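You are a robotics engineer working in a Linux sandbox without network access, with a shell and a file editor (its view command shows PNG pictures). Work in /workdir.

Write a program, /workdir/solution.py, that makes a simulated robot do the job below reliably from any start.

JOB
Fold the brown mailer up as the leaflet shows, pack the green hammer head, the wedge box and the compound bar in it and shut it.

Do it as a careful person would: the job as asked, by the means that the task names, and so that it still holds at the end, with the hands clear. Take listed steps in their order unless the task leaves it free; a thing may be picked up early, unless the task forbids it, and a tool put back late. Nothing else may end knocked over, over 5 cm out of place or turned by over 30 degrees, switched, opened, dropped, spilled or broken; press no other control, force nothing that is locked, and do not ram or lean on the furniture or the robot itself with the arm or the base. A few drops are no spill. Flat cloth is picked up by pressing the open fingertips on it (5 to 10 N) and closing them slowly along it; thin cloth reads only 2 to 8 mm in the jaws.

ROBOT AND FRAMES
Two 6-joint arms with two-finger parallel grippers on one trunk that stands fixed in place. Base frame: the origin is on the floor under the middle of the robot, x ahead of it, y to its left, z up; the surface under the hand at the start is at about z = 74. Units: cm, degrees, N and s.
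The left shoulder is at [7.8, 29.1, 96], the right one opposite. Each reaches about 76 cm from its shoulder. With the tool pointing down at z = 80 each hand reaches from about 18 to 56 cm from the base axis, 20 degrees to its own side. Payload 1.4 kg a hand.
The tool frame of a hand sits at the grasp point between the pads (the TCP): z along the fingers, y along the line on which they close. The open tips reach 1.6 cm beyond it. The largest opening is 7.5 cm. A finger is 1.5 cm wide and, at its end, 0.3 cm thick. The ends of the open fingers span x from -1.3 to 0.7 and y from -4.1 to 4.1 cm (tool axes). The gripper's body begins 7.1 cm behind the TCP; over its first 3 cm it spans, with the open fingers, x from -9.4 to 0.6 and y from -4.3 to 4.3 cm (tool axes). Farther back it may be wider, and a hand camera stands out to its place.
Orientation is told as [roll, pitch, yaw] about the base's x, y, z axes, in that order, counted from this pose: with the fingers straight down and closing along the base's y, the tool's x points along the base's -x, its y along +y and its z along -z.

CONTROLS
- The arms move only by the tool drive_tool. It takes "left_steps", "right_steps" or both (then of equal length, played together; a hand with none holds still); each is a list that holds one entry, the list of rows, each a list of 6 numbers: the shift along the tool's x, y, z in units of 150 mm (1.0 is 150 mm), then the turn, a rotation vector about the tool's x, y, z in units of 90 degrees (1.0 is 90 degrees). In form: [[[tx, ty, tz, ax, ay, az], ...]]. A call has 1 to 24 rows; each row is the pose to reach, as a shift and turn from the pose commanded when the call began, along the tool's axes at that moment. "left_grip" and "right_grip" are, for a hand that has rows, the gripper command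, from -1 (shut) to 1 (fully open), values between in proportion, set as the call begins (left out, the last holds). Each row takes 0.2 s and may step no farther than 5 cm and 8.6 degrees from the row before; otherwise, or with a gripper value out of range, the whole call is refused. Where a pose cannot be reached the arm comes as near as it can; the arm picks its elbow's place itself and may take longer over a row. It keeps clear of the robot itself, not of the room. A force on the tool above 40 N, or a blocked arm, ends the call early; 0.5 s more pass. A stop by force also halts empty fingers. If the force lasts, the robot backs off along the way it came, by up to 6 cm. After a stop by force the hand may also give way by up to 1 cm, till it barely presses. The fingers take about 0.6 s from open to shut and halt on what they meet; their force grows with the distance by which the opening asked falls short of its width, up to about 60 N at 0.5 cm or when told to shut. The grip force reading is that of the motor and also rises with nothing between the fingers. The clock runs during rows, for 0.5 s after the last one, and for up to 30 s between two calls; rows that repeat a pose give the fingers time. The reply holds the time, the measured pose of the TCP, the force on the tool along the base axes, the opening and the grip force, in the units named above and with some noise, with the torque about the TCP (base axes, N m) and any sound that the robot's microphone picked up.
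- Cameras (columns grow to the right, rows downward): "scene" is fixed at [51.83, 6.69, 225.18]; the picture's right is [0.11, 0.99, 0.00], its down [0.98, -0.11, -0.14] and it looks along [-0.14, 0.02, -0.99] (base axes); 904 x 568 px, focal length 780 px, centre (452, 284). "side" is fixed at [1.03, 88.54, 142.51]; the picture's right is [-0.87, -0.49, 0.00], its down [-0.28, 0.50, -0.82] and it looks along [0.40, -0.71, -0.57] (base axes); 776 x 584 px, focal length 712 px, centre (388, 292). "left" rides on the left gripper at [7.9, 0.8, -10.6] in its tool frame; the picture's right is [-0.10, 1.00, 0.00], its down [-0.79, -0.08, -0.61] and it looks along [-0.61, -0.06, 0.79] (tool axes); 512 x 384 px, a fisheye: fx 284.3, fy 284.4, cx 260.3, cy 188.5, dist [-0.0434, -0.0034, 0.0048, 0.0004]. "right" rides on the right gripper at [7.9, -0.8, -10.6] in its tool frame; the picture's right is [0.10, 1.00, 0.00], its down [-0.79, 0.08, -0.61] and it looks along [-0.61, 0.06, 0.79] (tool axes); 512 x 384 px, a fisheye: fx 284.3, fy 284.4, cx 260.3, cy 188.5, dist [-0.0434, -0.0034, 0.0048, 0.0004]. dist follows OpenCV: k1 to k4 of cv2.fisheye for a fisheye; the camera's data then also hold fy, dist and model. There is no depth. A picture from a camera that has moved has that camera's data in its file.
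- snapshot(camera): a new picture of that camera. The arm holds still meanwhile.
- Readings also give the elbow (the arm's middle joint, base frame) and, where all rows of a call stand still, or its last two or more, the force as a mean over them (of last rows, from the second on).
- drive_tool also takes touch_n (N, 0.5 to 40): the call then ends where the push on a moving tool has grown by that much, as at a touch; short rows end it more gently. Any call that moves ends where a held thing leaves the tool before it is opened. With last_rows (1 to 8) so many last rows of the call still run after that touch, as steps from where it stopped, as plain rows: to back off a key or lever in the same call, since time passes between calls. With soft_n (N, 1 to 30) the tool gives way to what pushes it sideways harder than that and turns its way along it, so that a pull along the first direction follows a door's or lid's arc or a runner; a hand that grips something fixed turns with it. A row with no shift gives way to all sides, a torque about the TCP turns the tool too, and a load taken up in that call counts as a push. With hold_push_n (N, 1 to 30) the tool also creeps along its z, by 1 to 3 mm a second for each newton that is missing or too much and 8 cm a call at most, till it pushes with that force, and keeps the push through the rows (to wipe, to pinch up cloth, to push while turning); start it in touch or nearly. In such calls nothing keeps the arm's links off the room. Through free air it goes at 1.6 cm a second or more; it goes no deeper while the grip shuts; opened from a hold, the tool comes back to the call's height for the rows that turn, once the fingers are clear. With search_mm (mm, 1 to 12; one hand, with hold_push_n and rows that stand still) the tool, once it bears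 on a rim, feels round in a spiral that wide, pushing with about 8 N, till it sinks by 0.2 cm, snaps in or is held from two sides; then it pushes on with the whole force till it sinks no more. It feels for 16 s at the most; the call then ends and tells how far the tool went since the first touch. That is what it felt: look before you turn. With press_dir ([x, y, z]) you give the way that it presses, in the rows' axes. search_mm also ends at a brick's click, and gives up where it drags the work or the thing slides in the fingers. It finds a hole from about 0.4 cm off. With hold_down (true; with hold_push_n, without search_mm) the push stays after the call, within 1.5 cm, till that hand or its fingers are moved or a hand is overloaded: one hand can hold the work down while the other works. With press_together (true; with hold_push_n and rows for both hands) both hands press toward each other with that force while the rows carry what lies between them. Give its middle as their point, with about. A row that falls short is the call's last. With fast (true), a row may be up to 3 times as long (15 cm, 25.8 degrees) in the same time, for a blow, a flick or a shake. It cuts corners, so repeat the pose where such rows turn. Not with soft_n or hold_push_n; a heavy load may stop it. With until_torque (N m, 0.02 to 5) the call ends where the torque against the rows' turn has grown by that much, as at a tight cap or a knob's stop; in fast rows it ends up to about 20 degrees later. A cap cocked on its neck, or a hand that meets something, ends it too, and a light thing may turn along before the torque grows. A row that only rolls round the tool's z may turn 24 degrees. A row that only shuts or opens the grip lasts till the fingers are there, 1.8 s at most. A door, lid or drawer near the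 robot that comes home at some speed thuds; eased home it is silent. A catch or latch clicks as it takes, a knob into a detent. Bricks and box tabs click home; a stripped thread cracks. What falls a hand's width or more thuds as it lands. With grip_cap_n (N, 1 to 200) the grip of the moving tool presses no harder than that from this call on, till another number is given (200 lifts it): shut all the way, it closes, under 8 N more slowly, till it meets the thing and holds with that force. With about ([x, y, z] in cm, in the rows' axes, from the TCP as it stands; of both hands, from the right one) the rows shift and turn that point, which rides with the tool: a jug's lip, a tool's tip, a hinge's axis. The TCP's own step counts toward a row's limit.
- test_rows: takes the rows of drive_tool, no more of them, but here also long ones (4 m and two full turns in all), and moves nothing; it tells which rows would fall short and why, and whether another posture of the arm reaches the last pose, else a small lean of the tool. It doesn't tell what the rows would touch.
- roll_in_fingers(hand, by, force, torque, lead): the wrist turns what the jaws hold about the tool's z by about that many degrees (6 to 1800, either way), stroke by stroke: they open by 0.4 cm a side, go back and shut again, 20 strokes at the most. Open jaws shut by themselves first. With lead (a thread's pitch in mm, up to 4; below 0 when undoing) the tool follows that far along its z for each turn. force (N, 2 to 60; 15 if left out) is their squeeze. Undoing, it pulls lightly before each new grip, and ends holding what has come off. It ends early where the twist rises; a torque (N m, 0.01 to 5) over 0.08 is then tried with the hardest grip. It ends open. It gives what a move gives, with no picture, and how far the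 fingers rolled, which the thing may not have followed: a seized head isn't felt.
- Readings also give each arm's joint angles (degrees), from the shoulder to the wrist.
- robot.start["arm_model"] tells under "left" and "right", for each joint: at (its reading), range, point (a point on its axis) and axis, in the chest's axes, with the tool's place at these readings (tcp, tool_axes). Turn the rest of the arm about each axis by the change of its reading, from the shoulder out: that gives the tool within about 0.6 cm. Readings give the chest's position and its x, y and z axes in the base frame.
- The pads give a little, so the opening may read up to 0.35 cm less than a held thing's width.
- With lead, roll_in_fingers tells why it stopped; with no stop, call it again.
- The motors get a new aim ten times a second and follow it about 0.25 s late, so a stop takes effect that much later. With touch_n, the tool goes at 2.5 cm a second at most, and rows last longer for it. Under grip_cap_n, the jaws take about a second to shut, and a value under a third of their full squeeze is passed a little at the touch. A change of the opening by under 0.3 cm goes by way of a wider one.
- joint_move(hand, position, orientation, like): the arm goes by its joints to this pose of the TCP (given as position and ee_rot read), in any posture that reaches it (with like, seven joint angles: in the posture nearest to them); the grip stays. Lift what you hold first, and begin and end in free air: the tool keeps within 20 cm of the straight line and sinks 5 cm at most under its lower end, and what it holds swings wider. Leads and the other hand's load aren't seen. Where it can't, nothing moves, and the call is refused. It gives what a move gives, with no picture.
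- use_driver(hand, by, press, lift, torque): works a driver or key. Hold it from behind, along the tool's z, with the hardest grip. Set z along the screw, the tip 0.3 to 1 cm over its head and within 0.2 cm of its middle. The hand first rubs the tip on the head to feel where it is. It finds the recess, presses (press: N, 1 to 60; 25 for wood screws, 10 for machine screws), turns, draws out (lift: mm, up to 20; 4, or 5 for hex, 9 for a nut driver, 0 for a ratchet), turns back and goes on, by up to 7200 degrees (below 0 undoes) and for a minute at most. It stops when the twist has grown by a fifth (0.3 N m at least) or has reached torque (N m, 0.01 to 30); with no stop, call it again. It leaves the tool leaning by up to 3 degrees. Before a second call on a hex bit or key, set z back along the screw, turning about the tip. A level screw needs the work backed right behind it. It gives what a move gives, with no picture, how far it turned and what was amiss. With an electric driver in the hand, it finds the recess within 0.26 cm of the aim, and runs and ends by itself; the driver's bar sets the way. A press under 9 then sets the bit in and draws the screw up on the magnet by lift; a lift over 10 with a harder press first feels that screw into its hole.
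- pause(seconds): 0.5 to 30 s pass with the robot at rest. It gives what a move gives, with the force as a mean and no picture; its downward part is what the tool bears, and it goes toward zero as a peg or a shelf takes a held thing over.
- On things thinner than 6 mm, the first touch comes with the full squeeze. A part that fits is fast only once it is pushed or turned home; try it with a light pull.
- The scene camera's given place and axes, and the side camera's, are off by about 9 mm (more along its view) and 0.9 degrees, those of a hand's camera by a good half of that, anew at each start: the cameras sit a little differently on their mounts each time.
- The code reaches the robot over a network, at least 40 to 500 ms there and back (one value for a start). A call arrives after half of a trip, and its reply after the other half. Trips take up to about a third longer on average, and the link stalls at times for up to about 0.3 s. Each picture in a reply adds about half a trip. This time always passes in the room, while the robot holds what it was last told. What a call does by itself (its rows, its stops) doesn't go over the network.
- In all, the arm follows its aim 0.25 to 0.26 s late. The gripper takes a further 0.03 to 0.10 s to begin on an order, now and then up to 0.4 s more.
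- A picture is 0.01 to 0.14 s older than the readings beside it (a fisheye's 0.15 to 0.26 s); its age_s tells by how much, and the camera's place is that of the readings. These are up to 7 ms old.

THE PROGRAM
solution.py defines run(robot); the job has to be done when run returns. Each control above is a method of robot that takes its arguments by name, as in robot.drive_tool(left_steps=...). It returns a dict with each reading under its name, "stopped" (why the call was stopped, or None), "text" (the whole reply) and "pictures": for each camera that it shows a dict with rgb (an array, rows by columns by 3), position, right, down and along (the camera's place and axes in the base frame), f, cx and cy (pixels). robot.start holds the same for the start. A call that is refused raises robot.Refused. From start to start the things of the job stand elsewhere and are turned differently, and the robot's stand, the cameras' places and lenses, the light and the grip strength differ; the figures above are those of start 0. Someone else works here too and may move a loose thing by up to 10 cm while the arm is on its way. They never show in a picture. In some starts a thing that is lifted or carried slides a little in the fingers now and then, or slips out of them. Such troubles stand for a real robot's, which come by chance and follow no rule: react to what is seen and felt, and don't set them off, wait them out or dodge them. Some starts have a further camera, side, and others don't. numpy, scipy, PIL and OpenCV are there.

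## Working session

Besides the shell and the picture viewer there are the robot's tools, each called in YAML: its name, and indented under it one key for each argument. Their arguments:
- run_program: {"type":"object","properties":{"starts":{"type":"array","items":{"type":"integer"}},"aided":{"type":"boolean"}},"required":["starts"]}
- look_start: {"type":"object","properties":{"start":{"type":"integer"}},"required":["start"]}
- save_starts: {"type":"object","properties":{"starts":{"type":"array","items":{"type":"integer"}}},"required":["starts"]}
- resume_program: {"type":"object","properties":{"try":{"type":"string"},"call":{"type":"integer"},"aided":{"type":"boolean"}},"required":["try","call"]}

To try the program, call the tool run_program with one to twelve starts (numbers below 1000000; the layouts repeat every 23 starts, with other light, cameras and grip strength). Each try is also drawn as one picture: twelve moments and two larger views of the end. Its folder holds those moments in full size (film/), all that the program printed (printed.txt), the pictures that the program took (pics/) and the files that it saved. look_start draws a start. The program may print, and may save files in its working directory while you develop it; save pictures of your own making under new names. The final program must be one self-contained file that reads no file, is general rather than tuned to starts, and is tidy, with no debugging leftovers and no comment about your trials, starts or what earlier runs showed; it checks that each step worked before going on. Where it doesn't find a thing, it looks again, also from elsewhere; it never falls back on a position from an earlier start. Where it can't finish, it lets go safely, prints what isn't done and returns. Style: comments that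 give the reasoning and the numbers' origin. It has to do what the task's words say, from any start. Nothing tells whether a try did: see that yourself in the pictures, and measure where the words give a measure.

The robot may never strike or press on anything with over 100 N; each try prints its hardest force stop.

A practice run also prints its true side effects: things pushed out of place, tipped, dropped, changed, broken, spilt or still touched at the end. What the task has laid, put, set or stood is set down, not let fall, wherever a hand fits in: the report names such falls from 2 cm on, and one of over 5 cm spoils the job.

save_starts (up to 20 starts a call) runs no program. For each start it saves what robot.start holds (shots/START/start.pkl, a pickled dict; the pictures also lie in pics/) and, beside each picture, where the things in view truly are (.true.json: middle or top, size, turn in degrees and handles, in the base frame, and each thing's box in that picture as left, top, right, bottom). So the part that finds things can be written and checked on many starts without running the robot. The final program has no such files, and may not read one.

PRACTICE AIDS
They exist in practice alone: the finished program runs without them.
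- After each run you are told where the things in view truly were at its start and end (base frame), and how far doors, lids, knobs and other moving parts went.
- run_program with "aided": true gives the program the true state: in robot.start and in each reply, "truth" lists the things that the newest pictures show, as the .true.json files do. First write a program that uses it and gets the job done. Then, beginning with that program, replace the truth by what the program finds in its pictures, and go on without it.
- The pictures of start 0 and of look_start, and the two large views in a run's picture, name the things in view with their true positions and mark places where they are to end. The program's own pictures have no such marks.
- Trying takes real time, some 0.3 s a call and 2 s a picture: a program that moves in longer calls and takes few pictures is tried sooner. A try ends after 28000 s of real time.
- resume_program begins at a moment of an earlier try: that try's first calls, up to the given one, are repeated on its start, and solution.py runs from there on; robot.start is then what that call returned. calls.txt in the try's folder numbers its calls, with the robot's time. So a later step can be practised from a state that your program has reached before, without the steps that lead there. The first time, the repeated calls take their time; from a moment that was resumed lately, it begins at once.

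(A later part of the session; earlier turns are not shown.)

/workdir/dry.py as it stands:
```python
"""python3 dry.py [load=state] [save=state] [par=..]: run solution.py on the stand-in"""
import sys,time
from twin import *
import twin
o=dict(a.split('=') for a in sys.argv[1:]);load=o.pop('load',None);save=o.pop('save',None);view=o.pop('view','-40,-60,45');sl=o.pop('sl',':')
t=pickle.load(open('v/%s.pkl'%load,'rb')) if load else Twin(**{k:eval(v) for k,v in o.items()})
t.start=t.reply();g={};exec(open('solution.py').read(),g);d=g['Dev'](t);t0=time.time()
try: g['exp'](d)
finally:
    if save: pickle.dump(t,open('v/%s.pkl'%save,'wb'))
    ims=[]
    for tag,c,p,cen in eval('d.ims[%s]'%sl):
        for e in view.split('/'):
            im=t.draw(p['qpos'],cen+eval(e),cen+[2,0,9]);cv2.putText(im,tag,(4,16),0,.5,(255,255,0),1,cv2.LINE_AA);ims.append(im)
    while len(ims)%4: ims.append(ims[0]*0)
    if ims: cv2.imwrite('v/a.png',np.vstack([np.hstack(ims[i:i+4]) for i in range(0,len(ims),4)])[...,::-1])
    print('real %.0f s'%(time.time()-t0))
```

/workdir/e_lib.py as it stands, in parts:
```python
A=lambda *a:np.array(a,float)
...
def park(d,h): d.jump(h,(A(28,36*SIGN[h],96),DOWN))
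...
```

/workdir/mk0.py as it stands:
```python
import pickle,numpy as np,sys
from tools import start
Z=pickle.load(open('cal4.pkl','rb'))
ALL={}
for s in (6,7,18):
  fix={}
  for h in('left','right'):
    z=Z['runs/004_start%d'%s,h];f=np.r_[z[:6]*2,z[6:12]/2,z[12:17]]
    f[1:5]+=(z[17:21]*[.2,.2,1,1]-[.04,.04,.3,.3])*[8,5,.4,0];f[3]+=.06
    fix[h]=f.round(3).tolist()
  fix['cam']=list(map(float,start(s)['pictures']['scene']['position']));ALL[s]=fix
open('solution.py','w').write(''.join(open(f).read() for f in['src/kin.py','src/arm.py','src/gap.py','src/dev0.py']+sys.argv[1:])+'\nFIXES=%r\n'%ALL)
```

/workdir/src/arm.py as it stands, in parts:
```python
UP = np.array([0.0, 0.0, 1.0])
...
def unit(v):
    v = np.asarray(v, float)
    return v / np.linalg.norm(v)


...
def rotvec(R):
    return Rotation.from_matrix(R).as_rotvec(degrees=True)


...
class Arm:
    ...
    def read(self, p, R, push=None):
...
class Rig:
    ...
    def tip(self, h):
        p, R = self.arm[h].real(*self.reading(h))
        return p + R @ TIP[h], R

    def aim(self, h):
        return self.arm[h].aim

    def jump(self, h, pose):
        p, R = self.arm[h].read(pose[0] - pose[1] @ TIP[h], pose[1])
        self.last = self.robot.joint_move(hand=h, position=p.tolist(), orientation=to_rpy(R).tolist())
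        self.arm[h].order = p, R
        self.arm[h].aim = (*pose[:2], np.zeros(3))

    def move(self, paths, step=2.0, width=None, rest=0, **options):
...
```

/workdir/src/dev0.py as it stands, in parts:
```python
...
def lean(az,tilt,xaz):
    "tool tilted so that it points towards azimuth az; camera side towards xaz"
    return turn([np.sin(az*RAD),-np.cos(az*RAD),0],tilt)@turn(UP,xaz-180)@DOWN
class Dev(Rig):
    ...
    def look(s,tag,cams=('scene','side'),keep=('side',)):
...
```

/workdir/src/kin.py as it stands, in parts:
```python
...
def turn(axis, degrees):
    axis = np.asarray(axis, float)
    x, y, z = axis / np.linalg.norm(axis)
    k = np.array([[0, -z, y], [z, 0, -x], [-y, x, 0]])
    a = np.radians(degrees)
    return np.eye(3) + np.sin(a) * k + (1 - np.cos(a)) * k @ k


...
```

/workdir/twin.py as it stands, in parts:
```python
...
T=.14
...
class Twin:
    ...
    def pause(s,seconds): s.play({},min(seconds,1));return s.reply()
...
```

run_program:
  starts: [18,6]
  aided: true

```text
start 18: the program ran to its end; ended at 57 s after 43 calls; force stops 0; side effects: none; picture: runs/018_start18/film.png
truly, at the start (base frame, cm): brown mailer middle [37.3, -3.6, 74.1], turned -98.0 degrees; green hammer head middle [37.7, 41.1, 75.1], turned 177.0 degrees; brown mailer inside top [37.7, -3.7, 74.3], turned -98.0 degrees; wedge box middle [49.4, -35.2, 74.9], turned -61.0 degrees; compound bar middle [31.2, -35.1, 74.9], turned -4.0 degrees; brown mailer left front ear middle [29.7, 10.3, 74.1], turned to -0.0 degrees (shut 90.0, open 0.0); brown mailer left outer wall middle [39.1, 10.0, 74.1], turned to 0.0 degrees (shut 90.0, open 0.0); brown mailer left wall top middle [39.6, 13.6, 74.1], turned to 0.0 degrees (shut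 90.0, open 0.0); brown mailer front wall middle [27.9, -2.3, 74.1], turned to 0.0 degrees (shut 90.0, open 0.0); brown mailer left inner wall middle [40.1, 17.2, 74.1], turned to 0.0 degrees (shut 90.0, open 0.0); brown mailer left back ear middle [48.3, 7.8, 74.1], turned to 0.0 degrees (shut 90.0, open 0.0); brown mailer back wall middle [46.7, -4.9, 74.1], turned to -0.0 degrees (shut 90.0, open 0.0); brown mailer right front ear middle [26.3, -15.0, 74.1], turned to -0.0 degrees (shut 90.0, open 0.0); brown mailer right outer wall middle [35.4, -17.2, 74.1], turned to 0.0 degrees (shut 90.0, open 0.0); brown mailer left lid wing middle [57.6, 5.4, 74.1], turned to 0.0 degrees (shut 90.0, open 0.0); brown mailer lid middle [56.0, -6.2, 74.1], turned to -0.0 degrees (shut 90.0, open 0.0)
truly, at the end (base frame, cm): brown mailer middle [37.3, -3.9, 74.2], turned -98.0 degrees; green hammer head middle [37.7, 41.1, 75.1], turned 177.0 degrees; brown mailer inside top [37.7, -4.0, 74.3], turned -98.0 degrees; wedge box middle [49.4, -35.2, 74.9], turned -61.0 degrees; compound bar middle [31.2, -35.1, 74.9], turned -4.0 degrees; brown mailer right back ear middle [44.8, -17.8, 74.7], turned to 10.5 degrees (shut 90.0, open 0.0); brown mailer right outer wall middle [35.4, -17.5, 74.2], turned to 0.1 degrees (shut 90.0, open 0.0); brown mailer right wall top middle [34.9, -21.2, 74.2], turned to -0.4 degrees (shut 90.0, open 0.0); brown mailer right lid wing middle [54.4, -18.1, 74.2], turned to 0.2 degrees (shut 90.0, open 0.0); brown mailer back wall middle [46.7, -5.2, 74.2], turned to -0.0 degrees (shut 90.0, open 0.0); brown mailer right inner wall middle [34.4, -24.7, 74.8], turned to 11.3 degrees (shut 90.0, open 0.0); brown mailer lid middle [56.0, -6.5, 74.2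], turned to -0.0 degrees (shut 90.0, open 0.0); brown mailer right front ear middle [26.3, -15.3, 74.2], turned to 0.0 degrees (shut 90.0, open 0.0); brown mailer front wall middle [27.9, -2.7, 74.1], turned to 0.0 degrees (shut 90.0, open 0.0); brown mailer tuck flap middle [64.8, -7.7, 74.1], turned to -0.0 degrees (shut 90.0, open 0.0); brown mailer left back ear middle [48.3, 7.4, 74.2], turned to 0.0 degrees (shut 90.0, open 0.0)
truly, parts that move: brown mailer left front ear turns from 90 (shut) to 0 (open) degrees: -0 at the start, -0 to -0 on the way, -0 at the end; brown mailer left outer wall turns from 90 (shut) to 0 (open) degrees: 0 at the start, 0 to 0 on the way, 0 at the end; brown mailer left wall top turns from 90 (shut) to 0 (open) degrees: 0 at the start, 0 to 0 on the way, -0 at the end; brown mailer front wall turns from 90 (shut) to 0 (open) degrees: 0 at the start, 0 to 0 on the way, 0 at the end; brown mailer left inner wall turns from 90 (shut) to 0 (open) degrees: 0 at the start, 0 to 0 on the way, -0 at the end; brown mailer left back ear turns from 90 (shut) to 0 (open) degrees: 0 at the start, 0 to 0 on the way, 0 at the end; brown mailer back wall turns from 90 (shut) to 0 (open) degrees: -0 at the start, -0 to -0 on the way, -0 at the end; brown mailer right front ear turns from 90 (shut) to 0 (open) degrees: -0 at the start, -0 to -0 on the way, 0 at the end
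   riw N18 cap8 r aim [21.05 -0.15  0.14] tip [21.18 -0.09  0.04] dR [ 0.09 -0.6   0.04] F [-1.57  1.8  18.7 ] 7.51
   shut 8.4 r aim [21.05 -0.15  0.14] tip [21.14 -0.1   0.06] dR [ 0.3  -0.31 -0.06] F [ 1.13  1.27 17.6 ] 6.61
    a 4 is 3.8 w 6.6 g 7.7 dR 0.1 dp [ 0.43  0.04 -0.11]
    a 8 is 7.3 w 6.58 g 6.7 dR -0.0 dp [ 0.41  0.04 -0.13]
    a 14 is 11.8 w 6.57 g 6.0 dR 0.4 dp [ 0.35  0.06 -0.07]
    a 22 is 19.5 w 6.31 g 8.4 dR 0.4 dp [ 0.36  0.01 -0.07]
    a 35 is 33.3 w 6.24 g 5.5 dR 0.6 dp [ 0.33 -0.   -0.03]
riw t 30.1 [37.3 -3.8] -98.0 0 riw=11.3 
   rbe N18 cap8 r aim [12.86  8.84  0.15] tip [13.1   8.8  -0.03] dR [-0.24 -0.54  0.04] F [ 0.59  2.3  17.4 ] 6.65
   shut 7.6 r aim [12.86  8.84  0.15] tip [12.99  8.78 -0.  ] dR [-0.32 -0.13 -0.15] F [ 1.41  2.22 17.9 ] 5.83
    a 4 is 4.0 w 5.83 g 6.6 dR -0.1 dp [ 0.5  -0.06 -0.21]
    a 8 is 8.3 w 5.82 g 6.7 dR -0.1 dp [ 0.48 -0.06 -0.21]
    a 14 is 14.6 w 5.54 g 9.2 dR 0.4 dp [ 0.52 -0.09 -0.17]
    a 22 is 23.1 w 5.5 g 7.9 dR 0.6 dp [ 0.53 -0.1  -0.14]
    a 35 is 36.5 w 5.45 g 4.9 dR 0.4 dp [ 0.43 -0.09 -0.11]
LIMIT right [ 44.5 -15.9  80.6] [ 28.  72.  38.  91. 119.  42.]
   >> right hand out of reach, approached as far as the arm can: row 2 (row 2: joint 4 at its end (1 is at the shoulder); short by 1.1 cm and 0.0 degrees)
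FAIL RuntimeError(None) [('run', 264), ('exp', 331), ('nip', 325), ('move', 183)]
fail t 56.0 [37.3 -3.9] -98.0 0 rbe=10.5 riw=11.3

start 6: the program ran to its end; ended at 41 s after 32 calls; force stops 0; side effects: post compound is still touched; picture: runs/018_start6/film.png
truly, at the start (base frame, cm): brown mailer middle [41.8, -0.3, 74.1], turned -93.0 degrees; green hammer head middle [30.8, 34.7, 75.1], turned -45.0 degrees; brown mailer inside top [42.2, -0.3, 74.3], turned -93.0 degrees; wedge box middle [40.8, -37.6, 74.9], turned 99.0 degrees; compound bar middle [51.2, -18.5, 74.9], turned -165.0 degrees; brown mailer left front ear middle [33.0, 12.8, 74.1], turned to -0.0 degrees (shut 90.0, open 0.0); brown mailer front wall middle [32.3, 0.1, 74.1], turned to 0.0 degrees (shut 90.0, open 0.0); brown mailer left outer wall middle [42.4, 13.4, 74.1], turned to 0.0 degrees (shut 90.0, open 0.0); brown mailer left wall top middle [42.6, 17.0, 74.1], turned to 0.0 degrees (shut 90.0, open 0.0); brown mailer left inner wall middle [42.7, 20.7, 74.1], turned to 0.0 degrees (shut 90.0, open 0.0); brown mailer right front ear middle [31.8, -12.6, 74.1], turned to -0.0 degrees (shut 90.0, open 0.0); brown mailer left back ear middle [51.7, 12.0, 74.1], turned to 0.0 degrees (shut 90.0, open 0.0); brown mailer back wall middle [51.3, -0.8, 74.1], turned to -0.0 degrees (shut 90.0, open 0.0); brown mailer right wall top middle [41.0, -17.7, 74.1], turned to 0.0 degrees (shut 90.0, open 0.0); brown mailer right inner wall middle [40.8, -21.3, 74.1], turned to 0.0 degrees (shut 90.0, open 0.0); brown mailer right outer wall middle [41.2, -14.0, 74.1], turned to 0.0 degrees (shut 90.0, open 0.0)
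truly, at the end (base frame, cm): brown mailer middle [41.7, -0.6, 74.2], turned -92.0 degrees; green hammer head middle [30.8, 34.7, 75.1], turned -45.0 degrees; brown mailer inside top [42.1, -0.6, 74.3], turned -92.0 degrees; wedge box middle [40.8, -37.6, 74.9], turned 99.0 degrees; compound bar middle [51.1, -18.7, 74.9], turned -166.0 degrees; brown mailer right back ear middle [50.5, -13.7, 74.2], turned to 0.1 degrees (shut 90.0, open 0.0); brown mailer right outer wall middle [41.1, -14.2, 74.2], turned to 0.1 degrees (shut 90.0, open 0.0); brown mailer right wall top middle [41.0, -17.9, 74.2], turned to -0.7 degrees (shut 90.0, open 0.0); brown mailer right lid wing middle [60.1, -13.0, 74.2], turned to 0.0 degrees (shut 90.0, open 0.0); brown mailer right inner wall middle [40.8, -21.5, 74.8], turned to 12.1 degrees (shut 90.0, open 0.0); brown mailer back wall middle [51.2, -0.9, 74.2], turned to -0.0 degrees (shut 90.0, open 0.0); brown mailer lid middle [60.5, -1.3, 74.2], turned to 0.0 degrees (shut 90.0, open 0.0); brown mailer right front ear middle [31.8, -12.9, 74.2], turned to -0.0 degrees (shut 90.0, open 0.0); brown mailer front wall middle [32.2, -0.2, 74.2], turned to 0.0 degrees (shut 90.0, open 0.0); brown mailer tuck flap middle [69.5, -1.7, 74.2], turned to 0.0 degrees (shut 90.0, open 0.0); brown mailer left back ear middle [51.6, 11.8, 74.2], turned to 0.0 degrees (shut 90.0, open 0.0)
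truly, parts that move: brown mailer left front ear turns from 90 (shut) to 0 (open) degrees: -0 at the start, -0 to -0 on the way, 0 at the end; brown mailer front wall turns from 90 (shut) to 0 (open) degrees: 0 at the start, 0 to 0 on the way, 0 at the end; brown mailer left outer wall turns from 90 (shut) to 0 (open) degrees: 0 at the start, 0 to 0 on the way, 0 at the end; brown mailer left wall top turns from 90 (shut) to 0 (open) degrees: 0 at the start, 0 to 0 on the way, 0 at the end; brown mailer left inner wall turns from 90 (shut) to 0 (open) degrees: 0 at the start, 0 to 0 on the way, -0 at the end; brown mailer right front ear turns from 90 (shut) to 0 (open) degrees: -0 at the start, -0 to -0 on the way, -0 at the end; brown mailer left back ear turns from 90 (shut) to 0 (open) degrees: 0 at the start, 0 to 0 on the way, 0 at the end; brown mailer back wall turns from 90 (shut) to 0 (open) degrees: -0 at the start, -0 to -0 on the way, -0 at the end
   riw N18 cap12 r aim [21.14 -0.16  0.14] tip [21.16 -0.19  0.05] dR [ 0.23 -0.33 -0.1 ] F [ 0.57  0.53 18.6 ] 7.52
   shut 9.4 r aim [21.14 -0.16  0.14] tip [21.12 -0.2   0.06] dR [ 0.23 -0.13  0.  ] F [-0.19  1.79 18.2 ] 6.67
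    a 4 is 3.4 w 6.66 g 9.5 dR -0.3 dp [ 0.28 -0.06 -0.13]
    a 8 is 6.9 w 6.67 g 7.5 dR -0.6 dp [ 0.29 -0.04 -0.14]
    a 14 is 13.6 w 6.23 g 7.5 dR 0.2 dp [ 0.39 -0.05 -0.09]
    a 22 is 22.0 w 6.1 g 6.8 dR 0.5 dp [ 0.53 -0.05  0.03]
    a 35 is 35.3 w 6.08 g 6.2 dR 0.7 dp [ 0.45 -0.07  0.02]
riw t 29.9 [41.7 -0.6] -92.0 0 riw=12.1 
   rbe N18 cap12 r aim [12.75  9.05  0.15] tip [13.35  8.83  1.54] dR [-0.12 -2.22 -0.23] F [-1.71  0.34 23.9 ] 6.68
   shut 0.2 r aim [12.75  9.05  0.15] tip [14.04  8.8   1.43] dR [-0.52 -4.43 -0.04] F [-0.42  0.59 24.5 ] 5.16
    a 4 is 0.1 w 5.18 g 1.1 dR 5.5 dp [ 1.96 -0.51  0.56]
FAIL ValueError('out of reach right [ 50.23 -12.81  76.03]') [('run', 264), ('exp', 331), ('nip', 322), ('move', 166), ('read', 121)]
fail t 39.6 [41.7 -0.6] -92.0 0 riw=12.1
```

```bash
cd /workdir && cat > e2.py <<'E'
class Nip:
    def __init__(s,d,h,name,H,out,W,xaz,pitch=0):
        s.d,s.h,s.name,s.W=d,h,name,W;s.out=unit(out);s.ax=np.cross(s.out,UP)
        R0=lean(0,0,xaz);s.R0=turn(R0[:,1],pitch)@R0;s.I=A(*H,.28)-s.out*.4;s.off=Z;s.c,s.B=d.c,d.B
        s.w=min(7.5,W+.9);d.jump(h,s.P(0,z=6));d.move({h:[s.P(0,z=.8)]},width=s.w,grip_cap_n=200)
        s.off=d.B.T@(d.aim(h)[0]-d.tip(h)[0])*[1,1,0]
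    def P(s,a,F=0,k=1,z=0):
        M=turn(s.ax,a-2.2);r=M@s.out*s.w/2;f=-F*UP
        return s.c+s.B@(s.I+r+z*UP+s.off),s.B@M@s.R0,np.r_[s.B@f,s.B@np.cross(-r*(2*k-1),f)]
    def see(s,tag,side=False):
        d,h=s.d,s.h;d.ang.pop(s.name,0);d.look(None,cams=(h,))
        if s.name not in d.ang: d.look(None)
        print('   ',s.name,tag,'is',d.ang.get(s.name),'w',d.last[h+'_gripper_width'],'g',d.last[h+'_grip_force'],'dR %.1f'%(s.ax@s.B.T@rotvec(d.tip(h)[1]@d.aim(h)[1].T)),'dp',s.B.T@(d.tip(h)[0]-d.aim(h)[0]),'t',d.last['clock'])
        return d.ang.get(s.name)
    def bite(s,at,to,N=16,cap=8):
        d,h=s.d,s.h
        d.move({h:[s.P(0),s.P(0,N,.7)]} if at==0 else {h:[s.P(4,4),s.P(4,N)]},step=1)
        d.move({h:[]},width=0,grip_cap_n=cap,rest=6);s.w=d.last[h+'_gripper_width']
        if at: s.see('bit')
        d.move({h:[s.P(b,N,1.05) for b in np.linspace(4,to,10)]});s.see('to %d'%to);s.let(to)
    def let(s,a):
        d,h=s.d,s.h
        s.w=min(7.5,s.w+2);d.move({h:[s.P(a,4)]},width=s.w,rest=1);s.w=7
        d.move({h:[s.P(b,4) for b in np.linspace(a,4,6)]},width=s.w);return s.see('rest')
    def fold(s,to,hold=0,cap=15):
        d,h=s.d,s.h
        for s.w in (4.5,2.5,.7): d.move({h:[s.P(4,8)]},width=s.w if s.w>1 else 0,grip_cap_n=cap,rest=1)
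        s.w=.3;d.move({h:[s.P(b,6) for b in np.linspace(2.2,to-87.8,6)]})
        if hold: d.last=d.robot.pause(seconds=hold)
        s.see('fold %d %ds'%(to,hold));s.let(to-87.8)
def exp(d):
    park(d,L);park(d,Rt)
    for h,s,plan in((Rt,-1,((90,0),(90,0),(90,15),(105,0),(120,0),(135,0),(145,0))),(L,1,((110,0),(110,20),(125,0),(125,0),(125,20)))):
        n=Nip(d,h,'lr'[s>0]+'fe',(10*s,-9),(s,0,0),5.75,-90)
        n.bite(0,55);n.bite(1,55)
        for to,hold in plan: n.fold(to,hold)
        d.last=d.robot.pause(seconds=25);n.see('later')
        d.move({h:[n.P(4),n.P(0,z=9)]},step=3);park(d,h);d.look('end')
E
python3 mk0.py e_lib.py e2.py && python3 dry.py c=37.3,-3.6 yaw=-98 y0=25 k=.02 2>&1 | tail -50
```

```text
    lfe to 55 is 54.2 w 5.38 g 8.0 dR -0.3 dp [-0.43 -0.02  0.01] t 12.1
    lfe rest is 29.0 w 7.0 g -0.3 dR 0.7 dp [-0.21 -0.04  0.05] t 16.1
    lfe bit is 29.7 w 5.05 g 8.0 dR -1.5 dp [ 0.72 -0.03 -0.11] t 19.1
    lfe to 55 is 86.7 w 4.61 g 8.0 dR -0.4 dp [-0.   -0.03  0.01] t 21.6
    lfe rest is 62.5 w 7.0 g -0.2 dR 0.5 dp [-0.09 -0.03  0.03] t 25.6
    lfe fold 90 0s is 90.3 w 0.28 g 15.0 dR 0.4 dp [-0.09 -0.03 -0.  ] t 30.0
    lfe rest is 66.1 w 7.0 g 0.0 dR -0.4 dp [ 0.03 -0.02 -0.02] t 32.8
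    lfe fold 90 0s is 90.2 w 0.28 g 15.0 dR 0.2 dp [ 0.01 -0.02 -0.01] t 37.2
    lfe rest is 66.1 w 7.0 g 0.1 dR -0.5 dp [ 0.09 -0.01 -0.03] t 40.0
    lfe fold 90 15s is 90.0 w 0.28 g 15.0 dR 0.1 dp [ 0.08 -0.02 -0.  ] t 45.4
    lfe rest is 66.1 w 7.0 g 0.1 dR -0.6 dp [ 0.14 -0.01 -0.04] t 48.2
    lfe fold 105 0s is 104.3 w 0.27 g 15.0 dR -0.6 dp [ 0.18 -0.03  0.03] t 52.6
    lfe rest is 79.3 w 7.0 g 0.0 dR -0.0 dp [ 0.18 -0.02  0.  ] t 55.4
    lfe fold 120 0s is 119.2 w 0.27 g 15.0 dR -0.7 dp [ 0.25 -0.03  0.07] t 59.8
    lfe rest is 92.7 w 7.0 g 0.1 dR -0.1 dp [ 0.22 -0.03 -0.  ] t 62.6
    lfe fold 135 0s is 134.0 w 0.25 g 15.0 dR -0.8 dp [ 0.35 -0.03  0.11] t 68.0
    lfe rest is 93.3 w 7.0 g 0.1 dR -0.1 dp [ 0.21 -0.03 -0.  ] t 71.8
    lfe fold 145 0s is 143.7 w 0.27 g 15.0 dR -0.6 dp [ 0.35 -0.04  0.13] t 77.2
    lfe rest is 94.1 w 7.0 g 0.1 dR -0.0 dp [ 0.18 -0.04  0.  ] t 81.0
    lfe later is 94.1 w 7.0 g 0.1 dR -0.0 dp [ 0.19 -0.04  0.  ] t 82.0
end t 85.0 [37.  -2.2] -102 0 lfe=118.9 
      R f0:fw=126 R f0:lfe=98 R f0:table=5 R f1:lfe=18 R f2:lfe=15 | !!bodyr=-1.0
    rfe to 55 is 54.2 w 5.38 g 8.0 dR -0.3 dp [0.4  0.09 0.04] t 93.5
    rfe rest is 29.3 w 7.0 g -0.3 dR 0.8 dp [0.23 0.03 0.06] t 97.5
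    rfe bit is 29.8 w 5.05 g 8.0 dR -1.4 dp [-0.7   0.04 -0.1 ] t 100.5
    rfe to 55 is 87.1 w 4.59 g 8.0 dR -0.3 dp [0.01 0.04 0.  ] t 103.0
    rfe rest is 62.9 w 7.0 g -0.2 dR 0.6 dp [0.11 0.02 0.04] t 107.0
    rfe fold 110 0s is 109.6 w 0.27 g 15.0 dR -0.3 dp [0.03 0.01 0.05] t 111.4
    rfe rest is 84.6 w 7.0 g -0.1 dR 0.4 dp [ 0.   -0.    0.03] t 114.2
    rfe fold 110 20s is 109.6 w 0.27 g 15.0 dR -0.4 dp [ 0.01 -0.01  0.06] t 119.6
    rfe rest is 84.6 w 7.0 g -0.1 dR 0.3 dp [-0.01 -0.02  0.02] t 122.4
    rfe fold 125 0s is 124.3 w 0.26 g 15.0 dR -0.6 dp [-0.09 -0.01  0.09] t 126.8
    rfe rest is 93.5 w 7.0 g -0.0 dR 0.2 dp [-0.06 -0.03  0.02] t 129.6
    rfe fold 125 0s is 124.4 w 0.26 g 15.0 dR -0.6 dp [-0.06 -0.02  0.08] t 134.0
    rfe rest is 93.5 w 7.0 g -0.0 dR 0.3 dp [-0.04 -0.03  0.02] t 136.8
    rfe fold 125 20s is 124.6 w 0.27 g 15.0 dR -0.3 dp [-0.05 -0.03  0.1 ] t 142.2
    rfe rest is 93.8 w 7.0 g -0.0 dR 0.3 dp [-0.03 -0.04  0.02] t 145.0
    rfe later is 93.8 w 7.0 g -0.0 dR 0.3 dp [-0.04 -0.03  0.02] t 146.0
end t 149.0 [37.  -2.2] -102 0 lfe=118.9 rfe=99.7 
      L f0:fw=73 L f0:rfe=19 L f0:table=3 L f1:rfe=12 L f2:rfe=8 | !!bodyl=-1.6
real 30 s
```

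```bash
cd /workdir && python3 - <<'E'
s=open('e2.py').read()
a=s.index("        s.w=.3;d.move");b=s.index("def exp")
s=s[:a]+'''        def Q(a,r=2.5,y=0,F=0):
            M=turn(s.ax,a-90);return s.c+s.B@(s.I+s.out*.4-.14*UP+M@(r*UP+y*s.out)+s.off),s.B@M@s.R0,-F*UP
        d.move({h:[Q(90,.6),Q(90)]},width=1.2);d.move({h:[Q(90,F=3)]},width=0,grip_cap_n=200,rest=2)
        d.move({h:[Q(b,F=3) for b in np.linspace(90,to,6)]})
        if hold: d.last=d.robot.pause(seconds=hold)
        s.see('fold %d %ds'%(to,hold));d.move({h:[Q(to-12,y=1)]},width=5,rest=2);s.see('rest')
        if hold: d.last=d.robot.pause(seconds=hold);s.see('later')
        s.w=7;d.move({h:[Q(to-12,7,1),Q(90,7,2.9),s.P(4,4)] if to<131 else [Q(to-12,8,1),Q(90,9)]},step=3,width=7)
'''+s[b:]
s=s.replace("((90,0),(90,0),(90,15),(105,0),(120,0),(135,0),(145,0))","((90,0),(90,0),(90,10),(105,0),(120,0),(140,0))").replace("((110,0),(110,20),(125,0),(125,0),(125,20))","((110,0),(125,0),(125,10),(135,0))")
s=s.replace("(10*s,-9),(s,0,0),5.75,-90)","(10*s,-8.3),(s,0,0),5.75,-90,10)").replace("        d.last=d.robot.pause(seconds=25);n.see('later')\n","").replace("d.move({h:[n.P(4),n.P(0,z=9)]},step=3);","")
open('e2.py','w').write(s)
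E
python3 mk0.py e_lib.py e2.py && python3 dry.py c=37.3,-3.6 yaw=-98 y0=25 k=.02 2>&1 | cut -c1-60|tail -50
```

```text
    lfe to 55 is 54.3 w 5.35 g 8.0 dR -0.1 dp [-0.44  0.1   
    lfe rest is 28.9 w 7.0 g -0.3 dR 1.1 dp [-0.35  0.1   0.
    lfe bit is 31.2 w 4.96 g 8.0 dR -1.3 dp [ 0.62  0.1  -0.
    lfe to 55 is 89.2 w 4.49 g 8.0 dR -0.2 dp [-0.03  0.09  
    lfe rest is 65.2 w 7.0 g -0.2 dR 0.8 dp [-0.19  0.07  0.
    lfe fold 90 0s is 86.2 w 0.26 g 50.0 dR -1.1 dp [ 0.43  
real 7 s
Traceback (most recent call last):
  File "/workdir/dry.py", line 8, in <module>
    try: g['exp'](d)
         ~~~~~~~~^^^
  File "<string>", line 349, in exp
  File "<string>", line 341, in fold
  File "<string>", line 166, in move
  File "<string>", line 121, in read
ValueError: out of reach right [30.95  9.28 77.89]
```

```bash
cd /workdir && sed -i 's/to-12/max(to-12,97)/g; s/Q(90,7,2.9)/Q(97,7,2.9)/; s/Q(90,9)/Q(100,9)/' e2.py && python3 mk0.py e_lib.py e2.py && python3 dry.py c=37.3,-3.6 yaw=-98 y0=25 k=.02 2>&1 | cut -c1-100|tail -40
```

```text
    lfe to 55 is 54.3 w 5.35 g 8.0 dR -0.1 dp [-0.44  0.1   0.1 ] t 12.1
    lfe rest is 28.9 w 7.0 g -0.3 dR 1.1 dp [-0.35  0.1   0.17] t 16.1
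    lfe bit is 31.2 w 4.96 g 8.0 dR -1.3 dp [ 0.62  0.1  -0.  ] t 19.1
    lfe to 55 is 89.2 w 4.49 g 8.0 dR -0.2 dp [-0.03  0.09  0.06] t 21.6
    lfe rest is 65.2 w 7.0 g -0.2 dR 0.8 dp [-0.19  0.07  0.15] t 25.6
    lfe fold 90 0s is 86.2 w 0.26 g 50.0 dR -1.1 dp [ 0.43  0.16 -0.93] t 32.2
    lfe rest is 66.4 w 5.0 g 0.0 dR -0.3 dp [-0.07 -0.07 -0.01] t 33.5
    lfe fold 90 0s is 86.1 w 0.26 g 50.0 dR -1.0 dp [ 0.41  0.2  -0.9 ] t 41.8
    lfe rest is 66.4 w 5.0 g 0.0 dR -0.3 dp [-0.07 -0.07 -0.01] t 43.1
    lfe fold 90 10s is 86.2 w 0.26 g 50.0 dR -0.9 dp [ 0.4   0.19 -0.9 ] t 52.4
    lfe rest is 66.4 w 5.0 g 0.0 dR -0.3 dp [-0.07 -0.07 -0.01] t 53.7
    lfe later is 66.4 w 5.0 g 0.0 dR -0.3 dp [-0.07 -0.07 -0.01] t 54.7
    lfe fold 105 0s is 100.6 w 0.26 g 50.0 dR -2.4 dp [ 0.75 -0.2  -1.29] t 63.0
    lfe rest is 75.0 w 5.0 g 0.0 dR 0.4 dp [0.01 0.01 0.12] t 64.3
    lfe fold 120 0s is 26.2 w -0.09 g 25.6 dR -2.9 dp [ 0.89 -0.27 -1.34] t 72.6
    lfe rest is 26.2 w 5.0 g 0.0 dR 0.4 dp [0.02 0.04 0.13] t 74.1
    lfe fold 140 0s is 26.2 w -0.09 g 25.6 dR -2.6 dp [ 0.66 -0.2  -1.21] t 83.6
    lfe rest is 26.2 w 5.0 g 0.0 dR 0.1 dp [ 0.12 -0.02 -0.11] t 85.1
end t 88.5 [36.  -6.1] -95 0 lfe=26.2 
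      R f0:fw=18 R f0:lfe=15 R f0:low=9 R f0:table=10 R f1:lfe=14 R f2:lfe=7 | bodyr=2.4 limr=3.8
real 14 s
Traceback (most recent call last):
  File "/workdir/dry.py", line 8, in <module>
    try: g['exp'](d)
         ~~~~~~~~^^^
  File "<string>", line 347, in exp
  File "<string>", line 313, in __init__
  File "<string>", line 150, in jump
  File "<string>", line 121, in read
ValueError: out of reach left [ 26.77 -18.32  81.7 ]
```

```bash
cd /workdir && python3 - <<'E'
s=open('e2.py').read()
a=s.index("    def fold(");b=s.index("def exp")
s=s[:a]+'''    def fold(s,to,hold=0,cap=15):
        d,h=s.d,s.h
        for s.w in (4,2.5,1): d.move({h:[s.P(s.a,10)]},width=s.w,grip_cap_n=cap)
        d.move({h:[s.P(b,10) for b in np.linspace(s.a,to-85,4)]});s.a=to-85
        if hold: d.last=d.robot.pause(seconds=hold)
        s.see('fold %d %ds'%(to,hold))
        for s.w in (3,5.5): d.move({h:[s.P(s.a,10)]},width=s.w)
        s.see('rest')
        if hold: d.last=d.robot.pause(seconds=hold);s.see('later')
'''+s[b:]
s=s.replace("n.bite(1,55)","n.bite(1,55);n.a=5").replace("(10*s,-8.3),(s,0,0),5.75,-90,10)","(10*s,-8),(s,0,0),5.75,-90,3)").replace("s.out*.4;s.off","s.out*.55;s.off").replace("s.P(0,z=6)","s.P(8,z=5)").replace("park(d,h);d.look('end')","d.move({h:[n.P(n.a),(lambda p:(p[0]-p[1][:,2]*7,*p[1:]))(n.P(n.a,z=.5))]},step=3);park(d,h);d.look('end')").replace("(140,0)","(138,0)")
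s=s.replace("(L,1,((110,0),(125,0),(125,10),(135,0)))","(L,1,((110,0),(125,0),(125,10),(135,0)))").replace("n=Nip(d,h,'lr'[s>0]+'fe',(10*s,-8),(s,0,0),5.75,-90,3)","n=Nip(d,h,'lr'[s>0]+'fe',(10*s,-8),(s,0,0),5.75,-90,3) if h==Rt else Nip(d,h,'liw',(-17.7,2),(-1,0,0),6.55,-90,-15)")
open('e2.py','w').write(s)
E
python3 mk0.py e_lib.py e2.py && python3 dry.py c=37.3,-3.6 yaw=-98 y0=25 k=.02 2>&1 | cut -c1-100|tail -44
```

```text
    lfe to 55 is 54.1 w 5.36 g 8.0 dR -0.3 dp [-0.49  0.16 -0.06] t 12.1
    lfe rest is 29.1 w 7.0 g -0.3 dR 0.9 dp [-0.25  0.09  0.09] t 16.1
    lfe bit is 31.2 w 4.97 g 8.0 dR -1.5 dp [ 0.7   0.1  -0.08] t 19.1
    lfe to 55 is 88.5 w 4.51 g 8.0 dR -0.5 dp [-0.02  0.1   0.01] t 21.6
    lfe rest is 64.3 w 7.0 g -0.2 dR 0.6 dp [-0.14  0.07  0.07] t 25.6
    lfe fold 90 0s is 85.2 w 1.0 g 0.5 dR -0.2 dp [-0.17  0.08  0.01] t 29.2
    lfe rest is 64.4 w 5.5 g -0.3 dR 0.6 dp [-0.14  0.08  0.05] t 30.6
    lfe fold 90 0s is 85.3 w 1.0 g 0.5 dR -0.2 dp [-0.17  0.09  0.01] t 34.0
    lfe rest is 64.4 w 5.5 g -0.3 dR 0.6 dp [-0.14  0.09  0.05] t 35.4
    lfe fold 90 10s is 85.3 w 1.0 g 0.5 dR -0.2 dp [-0.17  0.09  0.01] t 39.8
    lfe rest is 64.4 w 5.5 g -0.3 dR 0.6 dp [-0.14  0.09  0.05] t 41.2
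    lfe later is 64.3 w 5.5 g -0.3 dR 0.6 dp [-0.14  0.09  0.05] t 42.2
    lfe fold 105 0s is 100.0 w 1.0 g -0.5 dR -0.4 dp [-0.11  0.1   0.07] t 45.6
    lfe rest is 74.9 w 5.49 g -1.6 dR 0.5 dp [-0.07  0.09  0.1 ] t 47.0
    lfe fold 120 0s is 114.7 w 0.99 g -1.5 dR -0.4 dp [-0.02  0.1   0.12] t 50.4
    lfe rest is 89.8 w 5.48 g -2.7 dR 0.4 dp [0.01 0.09 0.15] t 51.8
    lfe fold 138 0s is 132.2 w 0.98 g -1.8 dR -0.4 dp [0.13 0.09 0.16] t 55.2
    lfe rest is 107.3 w 5.47 g -4.1 dR 0.5 dp [0.13 0.09 0.19] t 56.6
end t 59.8 [37.3 -3.7] -98 0 lfe=107.3 
      R f0:fw=42 R f0:lfe=34 R f0:table=9 R f1:lfe=13 R f2:lfe=3 | bodyr=0.7
    liw to 55 is 53.9 w 6.11 g 8.0 dR 0.3 dp [-0.36  0.09 -0.04] t 68.3
    liw rest is 28.7 w 6.99 g -0.9 dR 1.4 dp [-0.57  0.05  0.23] t 72.3
    liw bit is 31.3 w 5.72 g 8.0 dR -0.1 dp [0.01 0.08 0.11] t 75.3
    liw to 55 is 84.9 w 5.33 g 8.0 dR 0.3 dp [-0.23  0.1   0.13] t 77.8
    liw rest is 59.8 w 6.99 g -0.6 dR 0.9 dp [-0.34  0.12  0.2 ] t 81.8
    liw fold 110 0s is 85.6 w 1.0 g -0.6 dR -0.3 dp [-0.17  0.13  0.24] t 85.4
    liw rest is 60.7 w 5.49 g -1.0 dR 0.9 dp [-0.16  0.13  0.24] t 86.8
    liw fold 125 0s is 87.9 w 0.99 g -1.6 dR -0.7 dp [0.09 0.15 0.24] t 90.2
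    liw rest is 66.1 w 5.49 g -1.7 dR 0.4 dp [0.1  0.16 0.26] t 91.6
    liw fold 125 10s is 91.4 w 0.99 g -1.4 dR -1.2 dp [0.51 0.28 0.23] t 96.0
    liw rest is 70.2 w 5.49 g -1.1 dR -0.3 dp [0.47 0.28 0.24] t 97.4
    liw later is 69.2 w 5.48 g -2.1 dR -0.3 dp [0.46 0.28 0.23] t 98.4
    liw fold 135 0s is 91.9 w 0.98 g -2.1 dR -1.1 dp [0.4  0.29 0.25] t 101.8
    liw rest is 70.9 w 5.49 g -1.5 dR -0.1 dp [0.39 0.3  0.26] t 103.2
end t 106.4 [37.3 -3.6] -98 0 lfe=107.3 liw=66.9 lwt=17.9 
      L f0:liw=15 L f0:low=46 L f0:lwt=17 L f0:table=11 L f1:liw=15 L f2:liw=8 | 
real 22 s
```

run_program:
  starts: [18]
  aided: true

```text
start 18: the program ran to its end; ended at 217 s after 133 calls; force stops 0; side effects: none; picture: runs/019_start18/film.png
truly, at the start (base frame, cm): brown mailer middle [37.3, -3.6, 74.1], turned -98.0 degrees; green hammer head middle [37.7, 41.1, 75.1], turned 177.0 degrees; brown mailer inside top [37.7, -3.7, 74.3], turned -98.0 degrees; wedge box middle [49.4, -35.2, 74.9], turned -61.0 degrees; compound bar middle [31.2, -35.1, 74.9], turned -4.0 degrees; brown mailer left front ear middle [29.7, 10.3, 74.1], turned to -0.0 degrees (shut 90.0, open 0.0); brown mailer left outer wall middle [39.1, 10.0, 74.1], turned to 0.0 degrees (shut 90.0, open 0.0); brown mailer left wall top middle [39.6, 13.6, 74.1], turned to 0.0 degrees (shut 90.0, open 0.0); brown mailer front wall middle [27.9, -2.3, 74.1], turned to 0.0 degrees (shut 90.0, open 0.0); brown mailer left inner wall middle [40.1, 17.2, 74.1], turned to 0.0 degrees (shut 90.0, open 0.0); brown mailer left back ear middle [48.3, 7.8, 74.1], turned to 0.0 degrees (shut 90.0, open 0.0); brown mailer back wall middle [46.7, -4.9, 74.1], turned to -0.0 degrees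 (shut 90.0, open 0.0); brown mailer right front ear middle [26.3, -15.0, 74.1], turned to -0.0 degrees (shut 90.0, open 0.0); brown mailer right outer wall middle [35.4, -17.2, 74.1], turned to 0.0 degrees (shut 90.0, open 0.0); brown mailer left lid wing middle [57.6, 5.4, 74.1], turned to 0.0 degrees (shut 90.0, open 0.0); brown mailer lid middle [56.0, -6.2, 74.1], turned to -0.0 degrees (shut 90.0, open 0.0)
truly, at the end (base frame, cm): brown mailer middle [37.2, -3.7, 74.2], turned -97.0 degrees; green hammer head middle [37.7, 41.1, 75.1], turned 177.0 degrees; brown mailer inside top [37.6, -3.7, 74.3], turned -97.0 degrees; wedge box middle [49.4, -35.2, 74.9], turned -61.0 degrees; compound bar middle [31.2, -35.1, 74.9], turned -4.0 degrees; brown mailer right inner wall middle [34.8, -24.5, 74.2], turned to -0.0 degrees (shut 90.0, open 0.0); brown mailer right wall top middle [35.2, -20.9, 74.2], turned to 0.0 degrees (shut 90.0, open 0.0); brown mailer right outer wall middle [35.7, -17.3, 74.2], turned to -0.0 degrees (shut 90.0, open 0.0); brown mailer right front ear middle [26.5, -15.2, 74.2], turned to 0.0 degrees (shut 90.0, open 0.0); brown mailer left inner wall middle [39.7, 17.2, 74.2], turned to 0.1 degrees (shut 90.0, open 0.0); brown mailer left wall top middle [39.3, 13.6, 74.2], turned to -0.1 degrees (shut 90.0, open 0.0); brown mailer left front ear middle [29.4, 9.5, 75.8], turned to 36.9 degrees (shut 90.0, open 0.0); brown mailer right back ear middle [45.1, -17.4, 74.2], turned to 0.0 degrees (shut 90.0, open 0.0); brown mailer left outer wall middle [38.8, 9.9, 74.2], turned to -0.0 degrees (shut 90.0, open 0.0); brown mailer right lid wing middle [54.7, -17.5, 74.2], turned to 0.0 degrees (shut 90.0, open 0.0); brown mailer front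 wall middle [27.8, -2.6, 74.2], turned to 0.1 degrees (shut 90.0, open 0.0)
truly, parts that move: brown mailer left front ear turns from 90 (shut) to 0 (open) degrees: -0 at the start, -0 to 78.2 on the way, 36.9 at the end; brown mailer left outer wall turns from 90 (shut) to 0 (open) degrees: 0 at the start, -0.1 to 0.2 on the way, -0 at the end; brown mailer left wall top turns from 90 (shut) to 0 (open) degrees: 0 at the start, -0.8 to 0.6 on the way, -0.1 at the end; brown mailer front wall turns from 90 (shut) to 0 (open) degrees: 0 at the start, 0 to 0.2 on the way, 0.1 at the end; brown mailer left inner wall turns from 90 (shut) to 0 (open) degrees: 0 at the start, -0.5 to 0.9 on the way, 0.1 at the end; brown mailer left back ear turns from 90 (shut) to 0 (open) degrees: 0 at the start, 0 to 0 on the way, 0 at the end; brown mailer back wall turns from 90 (shut) to 0 (open) degrees: -0 at the start, -0.1 to -0 on the way, -0 at the end; brown mailer right front ear turns from 90 (shut) to 0 (open) degrees: -0 at the start, -0 to -0 on the way, 0 at the end
    lfe to 55 is 55.7 w 5.25 g 9.6 dR 0.2 dp [-0.14 -0.16 -0.47] t 18.5
    lfe rest is 18.8 w 6.96 g 0.0 dR 1.2 dp [-0.43  0.3   0.02] t 24.1
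    lfe bit is 19.0 w 5.39 g 4.7 dR 0.1 dp [ 0.07  0.16 -0.22] t 29.4
    lfe to 55 is 72.2 w 5.21 g 4.1 dR 0.7 dp [-0.18  0.03 -0.18] t 32.6
    lfe rest is 33.0 w 7.07 g 0.0 dR 1.4 dp [-0.46  0.11  0.09] t 37.7
    lfe fold 90 0s is 37.2 w 4.7 g 9.4 dR 4.3 dp [-2.38  0.25  0.31] t 43.2
    lfe rest is 34.9 w 5.46 g 0.1 dR 0.8 dp [-0.3   0.08 -0.07] t 46.1
    lfe fold 90 0s is 43.3 w 4.17 g 11.8 dR 4.3 dp [-2.18  0.36  0.48] t 53.0
    lfe rest is 34.9 w 5.49 g 0.1 dR 0.8 dp [-0.16  0.15 -0.06] t 55.7
    lfe fold 90 10s is 44.4 w 4.02 g 9.8 dR 4.0 dp [-2.06  0.43  0.53] t 73.2
    lfe rest is 34.9 w 5.55 g 0.1 dR 0.2 dp [ 0.03  0.3  -0.12] t 76.1
    lfe later is 34.9 w 5.55 g 0.1 dR 0.1 dp [ 0.02  0.31 -0.11] t 87.3
    lfe fold 105 0s is 59.8 w 4.04 g 8.6 dR 3.1 dp [-1.71  0.57  0.9 ] t 93.6
    lfe rest is 37.8 w 5.5 g 0.0 dR 0.5 dp [ 0.03  0.31 -0.06] t 97.3
    lfe fold 120 0s is 56.9 w 4.98 g 10.1 dR 3.5 dp [-1.55  0.45  1.32] t 102.3
    lfe rest is 49.5 w 5.45 g 0.0 dR 0.6 dp [ 0.09  0.3  -0.03] t 104.8
    lfe fold 138 0s is 70.6 w 5.15 g 9.6 dR 3.6 dp [-1.09  0.38  1.77] t 110.4
    lfe rest is 60.9 w 5.46 g 0.1 dR 1.1 dp [0.16 0.34 0.01] t 113.3
end t 117.1 [37.4 -4. ] -97.0 0 lfe=37.6 
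    liw to 55 is 0.4 w 0.03 g 23.4 dR -3.4 dp [ 0.89 -0.67 -2.84] t 134.1
    liw rest is 0.3 w 7.03 g 0.0 dR 2.3 dp [-0.99 -0.49  0.07] t 139.2
    liw bit is 0.9 w 0.02 g 4.6 dR -0.2 dp [ 0.38 -0.47 -0.36] t 147.6
    liw to 55 is 0.9 w 0.02 g 1.5 dR 3.7 dp [-2.11 -0.54 -0.38] t 151.1
    liw rest is 0.2 w 6.98 g 0.0 dR 2.8 dp [-1.16 -0.37  0.08] t 156.2
    liw fold 110 0s is 0.3 w 0.94 g 0.1 dR 2.7 dp [-1.36 -0.45 -0.1 ] t 161.5
    liw rest is 0.4 w 5.48 g 0.1 dR 3.8 dp [-1.22 -0.41  0.09] t 163.9
    liw fold 125 0s is 0.3 w 0.93 g 0.1 dR 2.5 dp [-1.38 -0.55 -0.15] t 170.1
    liw rest is 0.5 w 5.43 g 0.1 dR 3.9 dp [-1.27 -0.52  0.01] t 173.5
    liw fold 125 10s is 0.2 w 1.01 g 0.2 dR 3.0 dp [-1.5  -0.64 -0.1 ] t 190.7
    liw rest is 0.4 w 5.47 g 0.2 dR 4.0 dp [-1.32 -0.63  0.04] t 193.1
    liw later is 0.4 w 5.47 g 0.0 dR 3.9 dp [-1.31 -0.64  0.02] t 204.3
    liw fold 135 0s is 0.2 w 0.9 g 0.0 dR 2.8 dp [-1.47 -0.78 -0.17] t 210.1
    liw rest is 0.2 w 5.46 g 0.0 dR 4.1 dp [-1.29 -0.64  0.01] t 212.5
end t 216.4 [37.2 -3.7] -97.0 0 lfe=36.9
```

```bash
cd /workdir && cat > lg.py <<'E'
import pickle,sys,glob,numpy as np
np.set_printoptions(precision=1,suppress=True,linewidth=200)
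run=sorted(glob.glob('runs/'+sys.argv[1]+'*'))[0];L=pickle.load(open(run+'/log.pkl','rb'));h=sys.argv[2];t0,t1=map(float,sys.argv[3:5])
for i,(n,kw,r) in enumerate(L):
    if 'clock' in r and t0<=r['clock']<=t1: print(i,n[:5],r['clock'],np.array(r[h+'_position']).round(2).tolist(),r[h+'_ee_rot'],r[h+'_ft_force'],r[h+'_moment'],'w',r[h+'_gripper_width'],r[h+'_grip_force'])
E
python3 lg.py 019 right 8 20; python3 lg.py 019 left 118 135; python3 lg.py 018_start18 right 6 16
```

```text
7 drive 8.8 [31.3, 10.02, 75.87] [-4.4, 1.2, -9.9] [2.2, 1.6, 16.7] [0.19, -0.17, -0.05] w 6.69 0.0
8 drive 15.5 [31.17, 10.19, 75.83] [-4.3, 1.4, -9.7] [2.2, 2.4, 17.4] [-0.55, 0.02, 0.07] w 6.16 5.7
9 drive 18.5 [31.0, 8.18, 76.9] [51.3, 3.8, -8.7] [1.0, 0.7, 14.4] [-0.09, 0.14, -0.08] w 5.25 9.6
77 joint 119.4 [41.24, 15.99, 81.42] [4.0, -14.6, -7.6] [1.5, -0.7, -0.9] [-0.05, 0.03, -0.09] w 7.48 0.1
78 drive 120.8 [41.37, 16.31, 76.92] [-3.6, -14.8, -5.1] [-4.3, 1.0, 0.4] [0.05, -0.04, -0.03] w 7.48 0.1
79 drive 122.4 [40.83, 16.59, 75.58] [-3.0, -13.6, -5.4] [0.7, 0.2, 17.5] [0.08, 0.12, -0.09] w 7.48 0.0
80 drive 129.2 [40.87, 16.67, 75.58] [-3.1, -13.6, -5.4] [-1.1, 0.5, 17.5] [-0.15, 0.03, 0.06] w 6.92 9.0
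81 drive 134.1 [39.84, 13.12, 75.28] [49.0, -9.4, -15.9] [2.7, -3.2, 7.2] [0.05, -0.03, -0.01] w 0.03 23.4
6 drive 6.7 [34.37, -24.55, 76.67] [-0.5, 0.8, -9.9] [1.5, -0.2, 1.7] [-0.02, 0.04, -0.01] w 7.52 0.0
7 drive 8.7 [34.11, -24.68, 75.51] [-1.2, 0.9, -9.9] [2.0, 1.3, 18.7] [-0.06, 0.03, -0.03] w 7.51 0.0
8 drive 15.1 [34.1, -24.64, 75.52] [-0.9, 0.7, -10.0] [1.1, -1.3, 17.6] [0.16, 0.02, 0.03] w 6.61 8.4
```

```bash
cd /workdir && ls runs/019_start18/pics | head -40; python3 -c "
import cv2,glob,numpy as np
f=sorted(glob.glob('runs/019_start18/pics/*right.png'))[:2]+sorted(glob.glob('runs/018_start18/pics/*right.png'))[:1]+sorted(glob.glob('runs/019_start18/pics/*left.png'))[1:2]
I=[cv2.imread(x) for x in f];cv2.imwrite('v/a.png',np.vstack([np.hstack(I[:2]),np.hstack(I[2:])]))"
```

```text
000_left.json
000_left.png
000_right.json
000_right.png
000_scene.json
000_scene.png
000_side.json
000_side.png
001_scene.json
001_scene.png
002_scene.json
002_scene.png
003_side.json
003_side.png
013_right.json
013_right.png
017_right.json
017_right.png
021_right.json
021_right.png
024_right.json
024_right.png
028_right.json
028_right.png
034_right.json
034_right.png
037_right.json
037_right.png
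043_right.json
043_right.png
047_right.json
047_right.png
055_right.json
055_right.png
058_right.json
058_right.png
061_right.json
061_right.png
067_right.json
067_right.png
```

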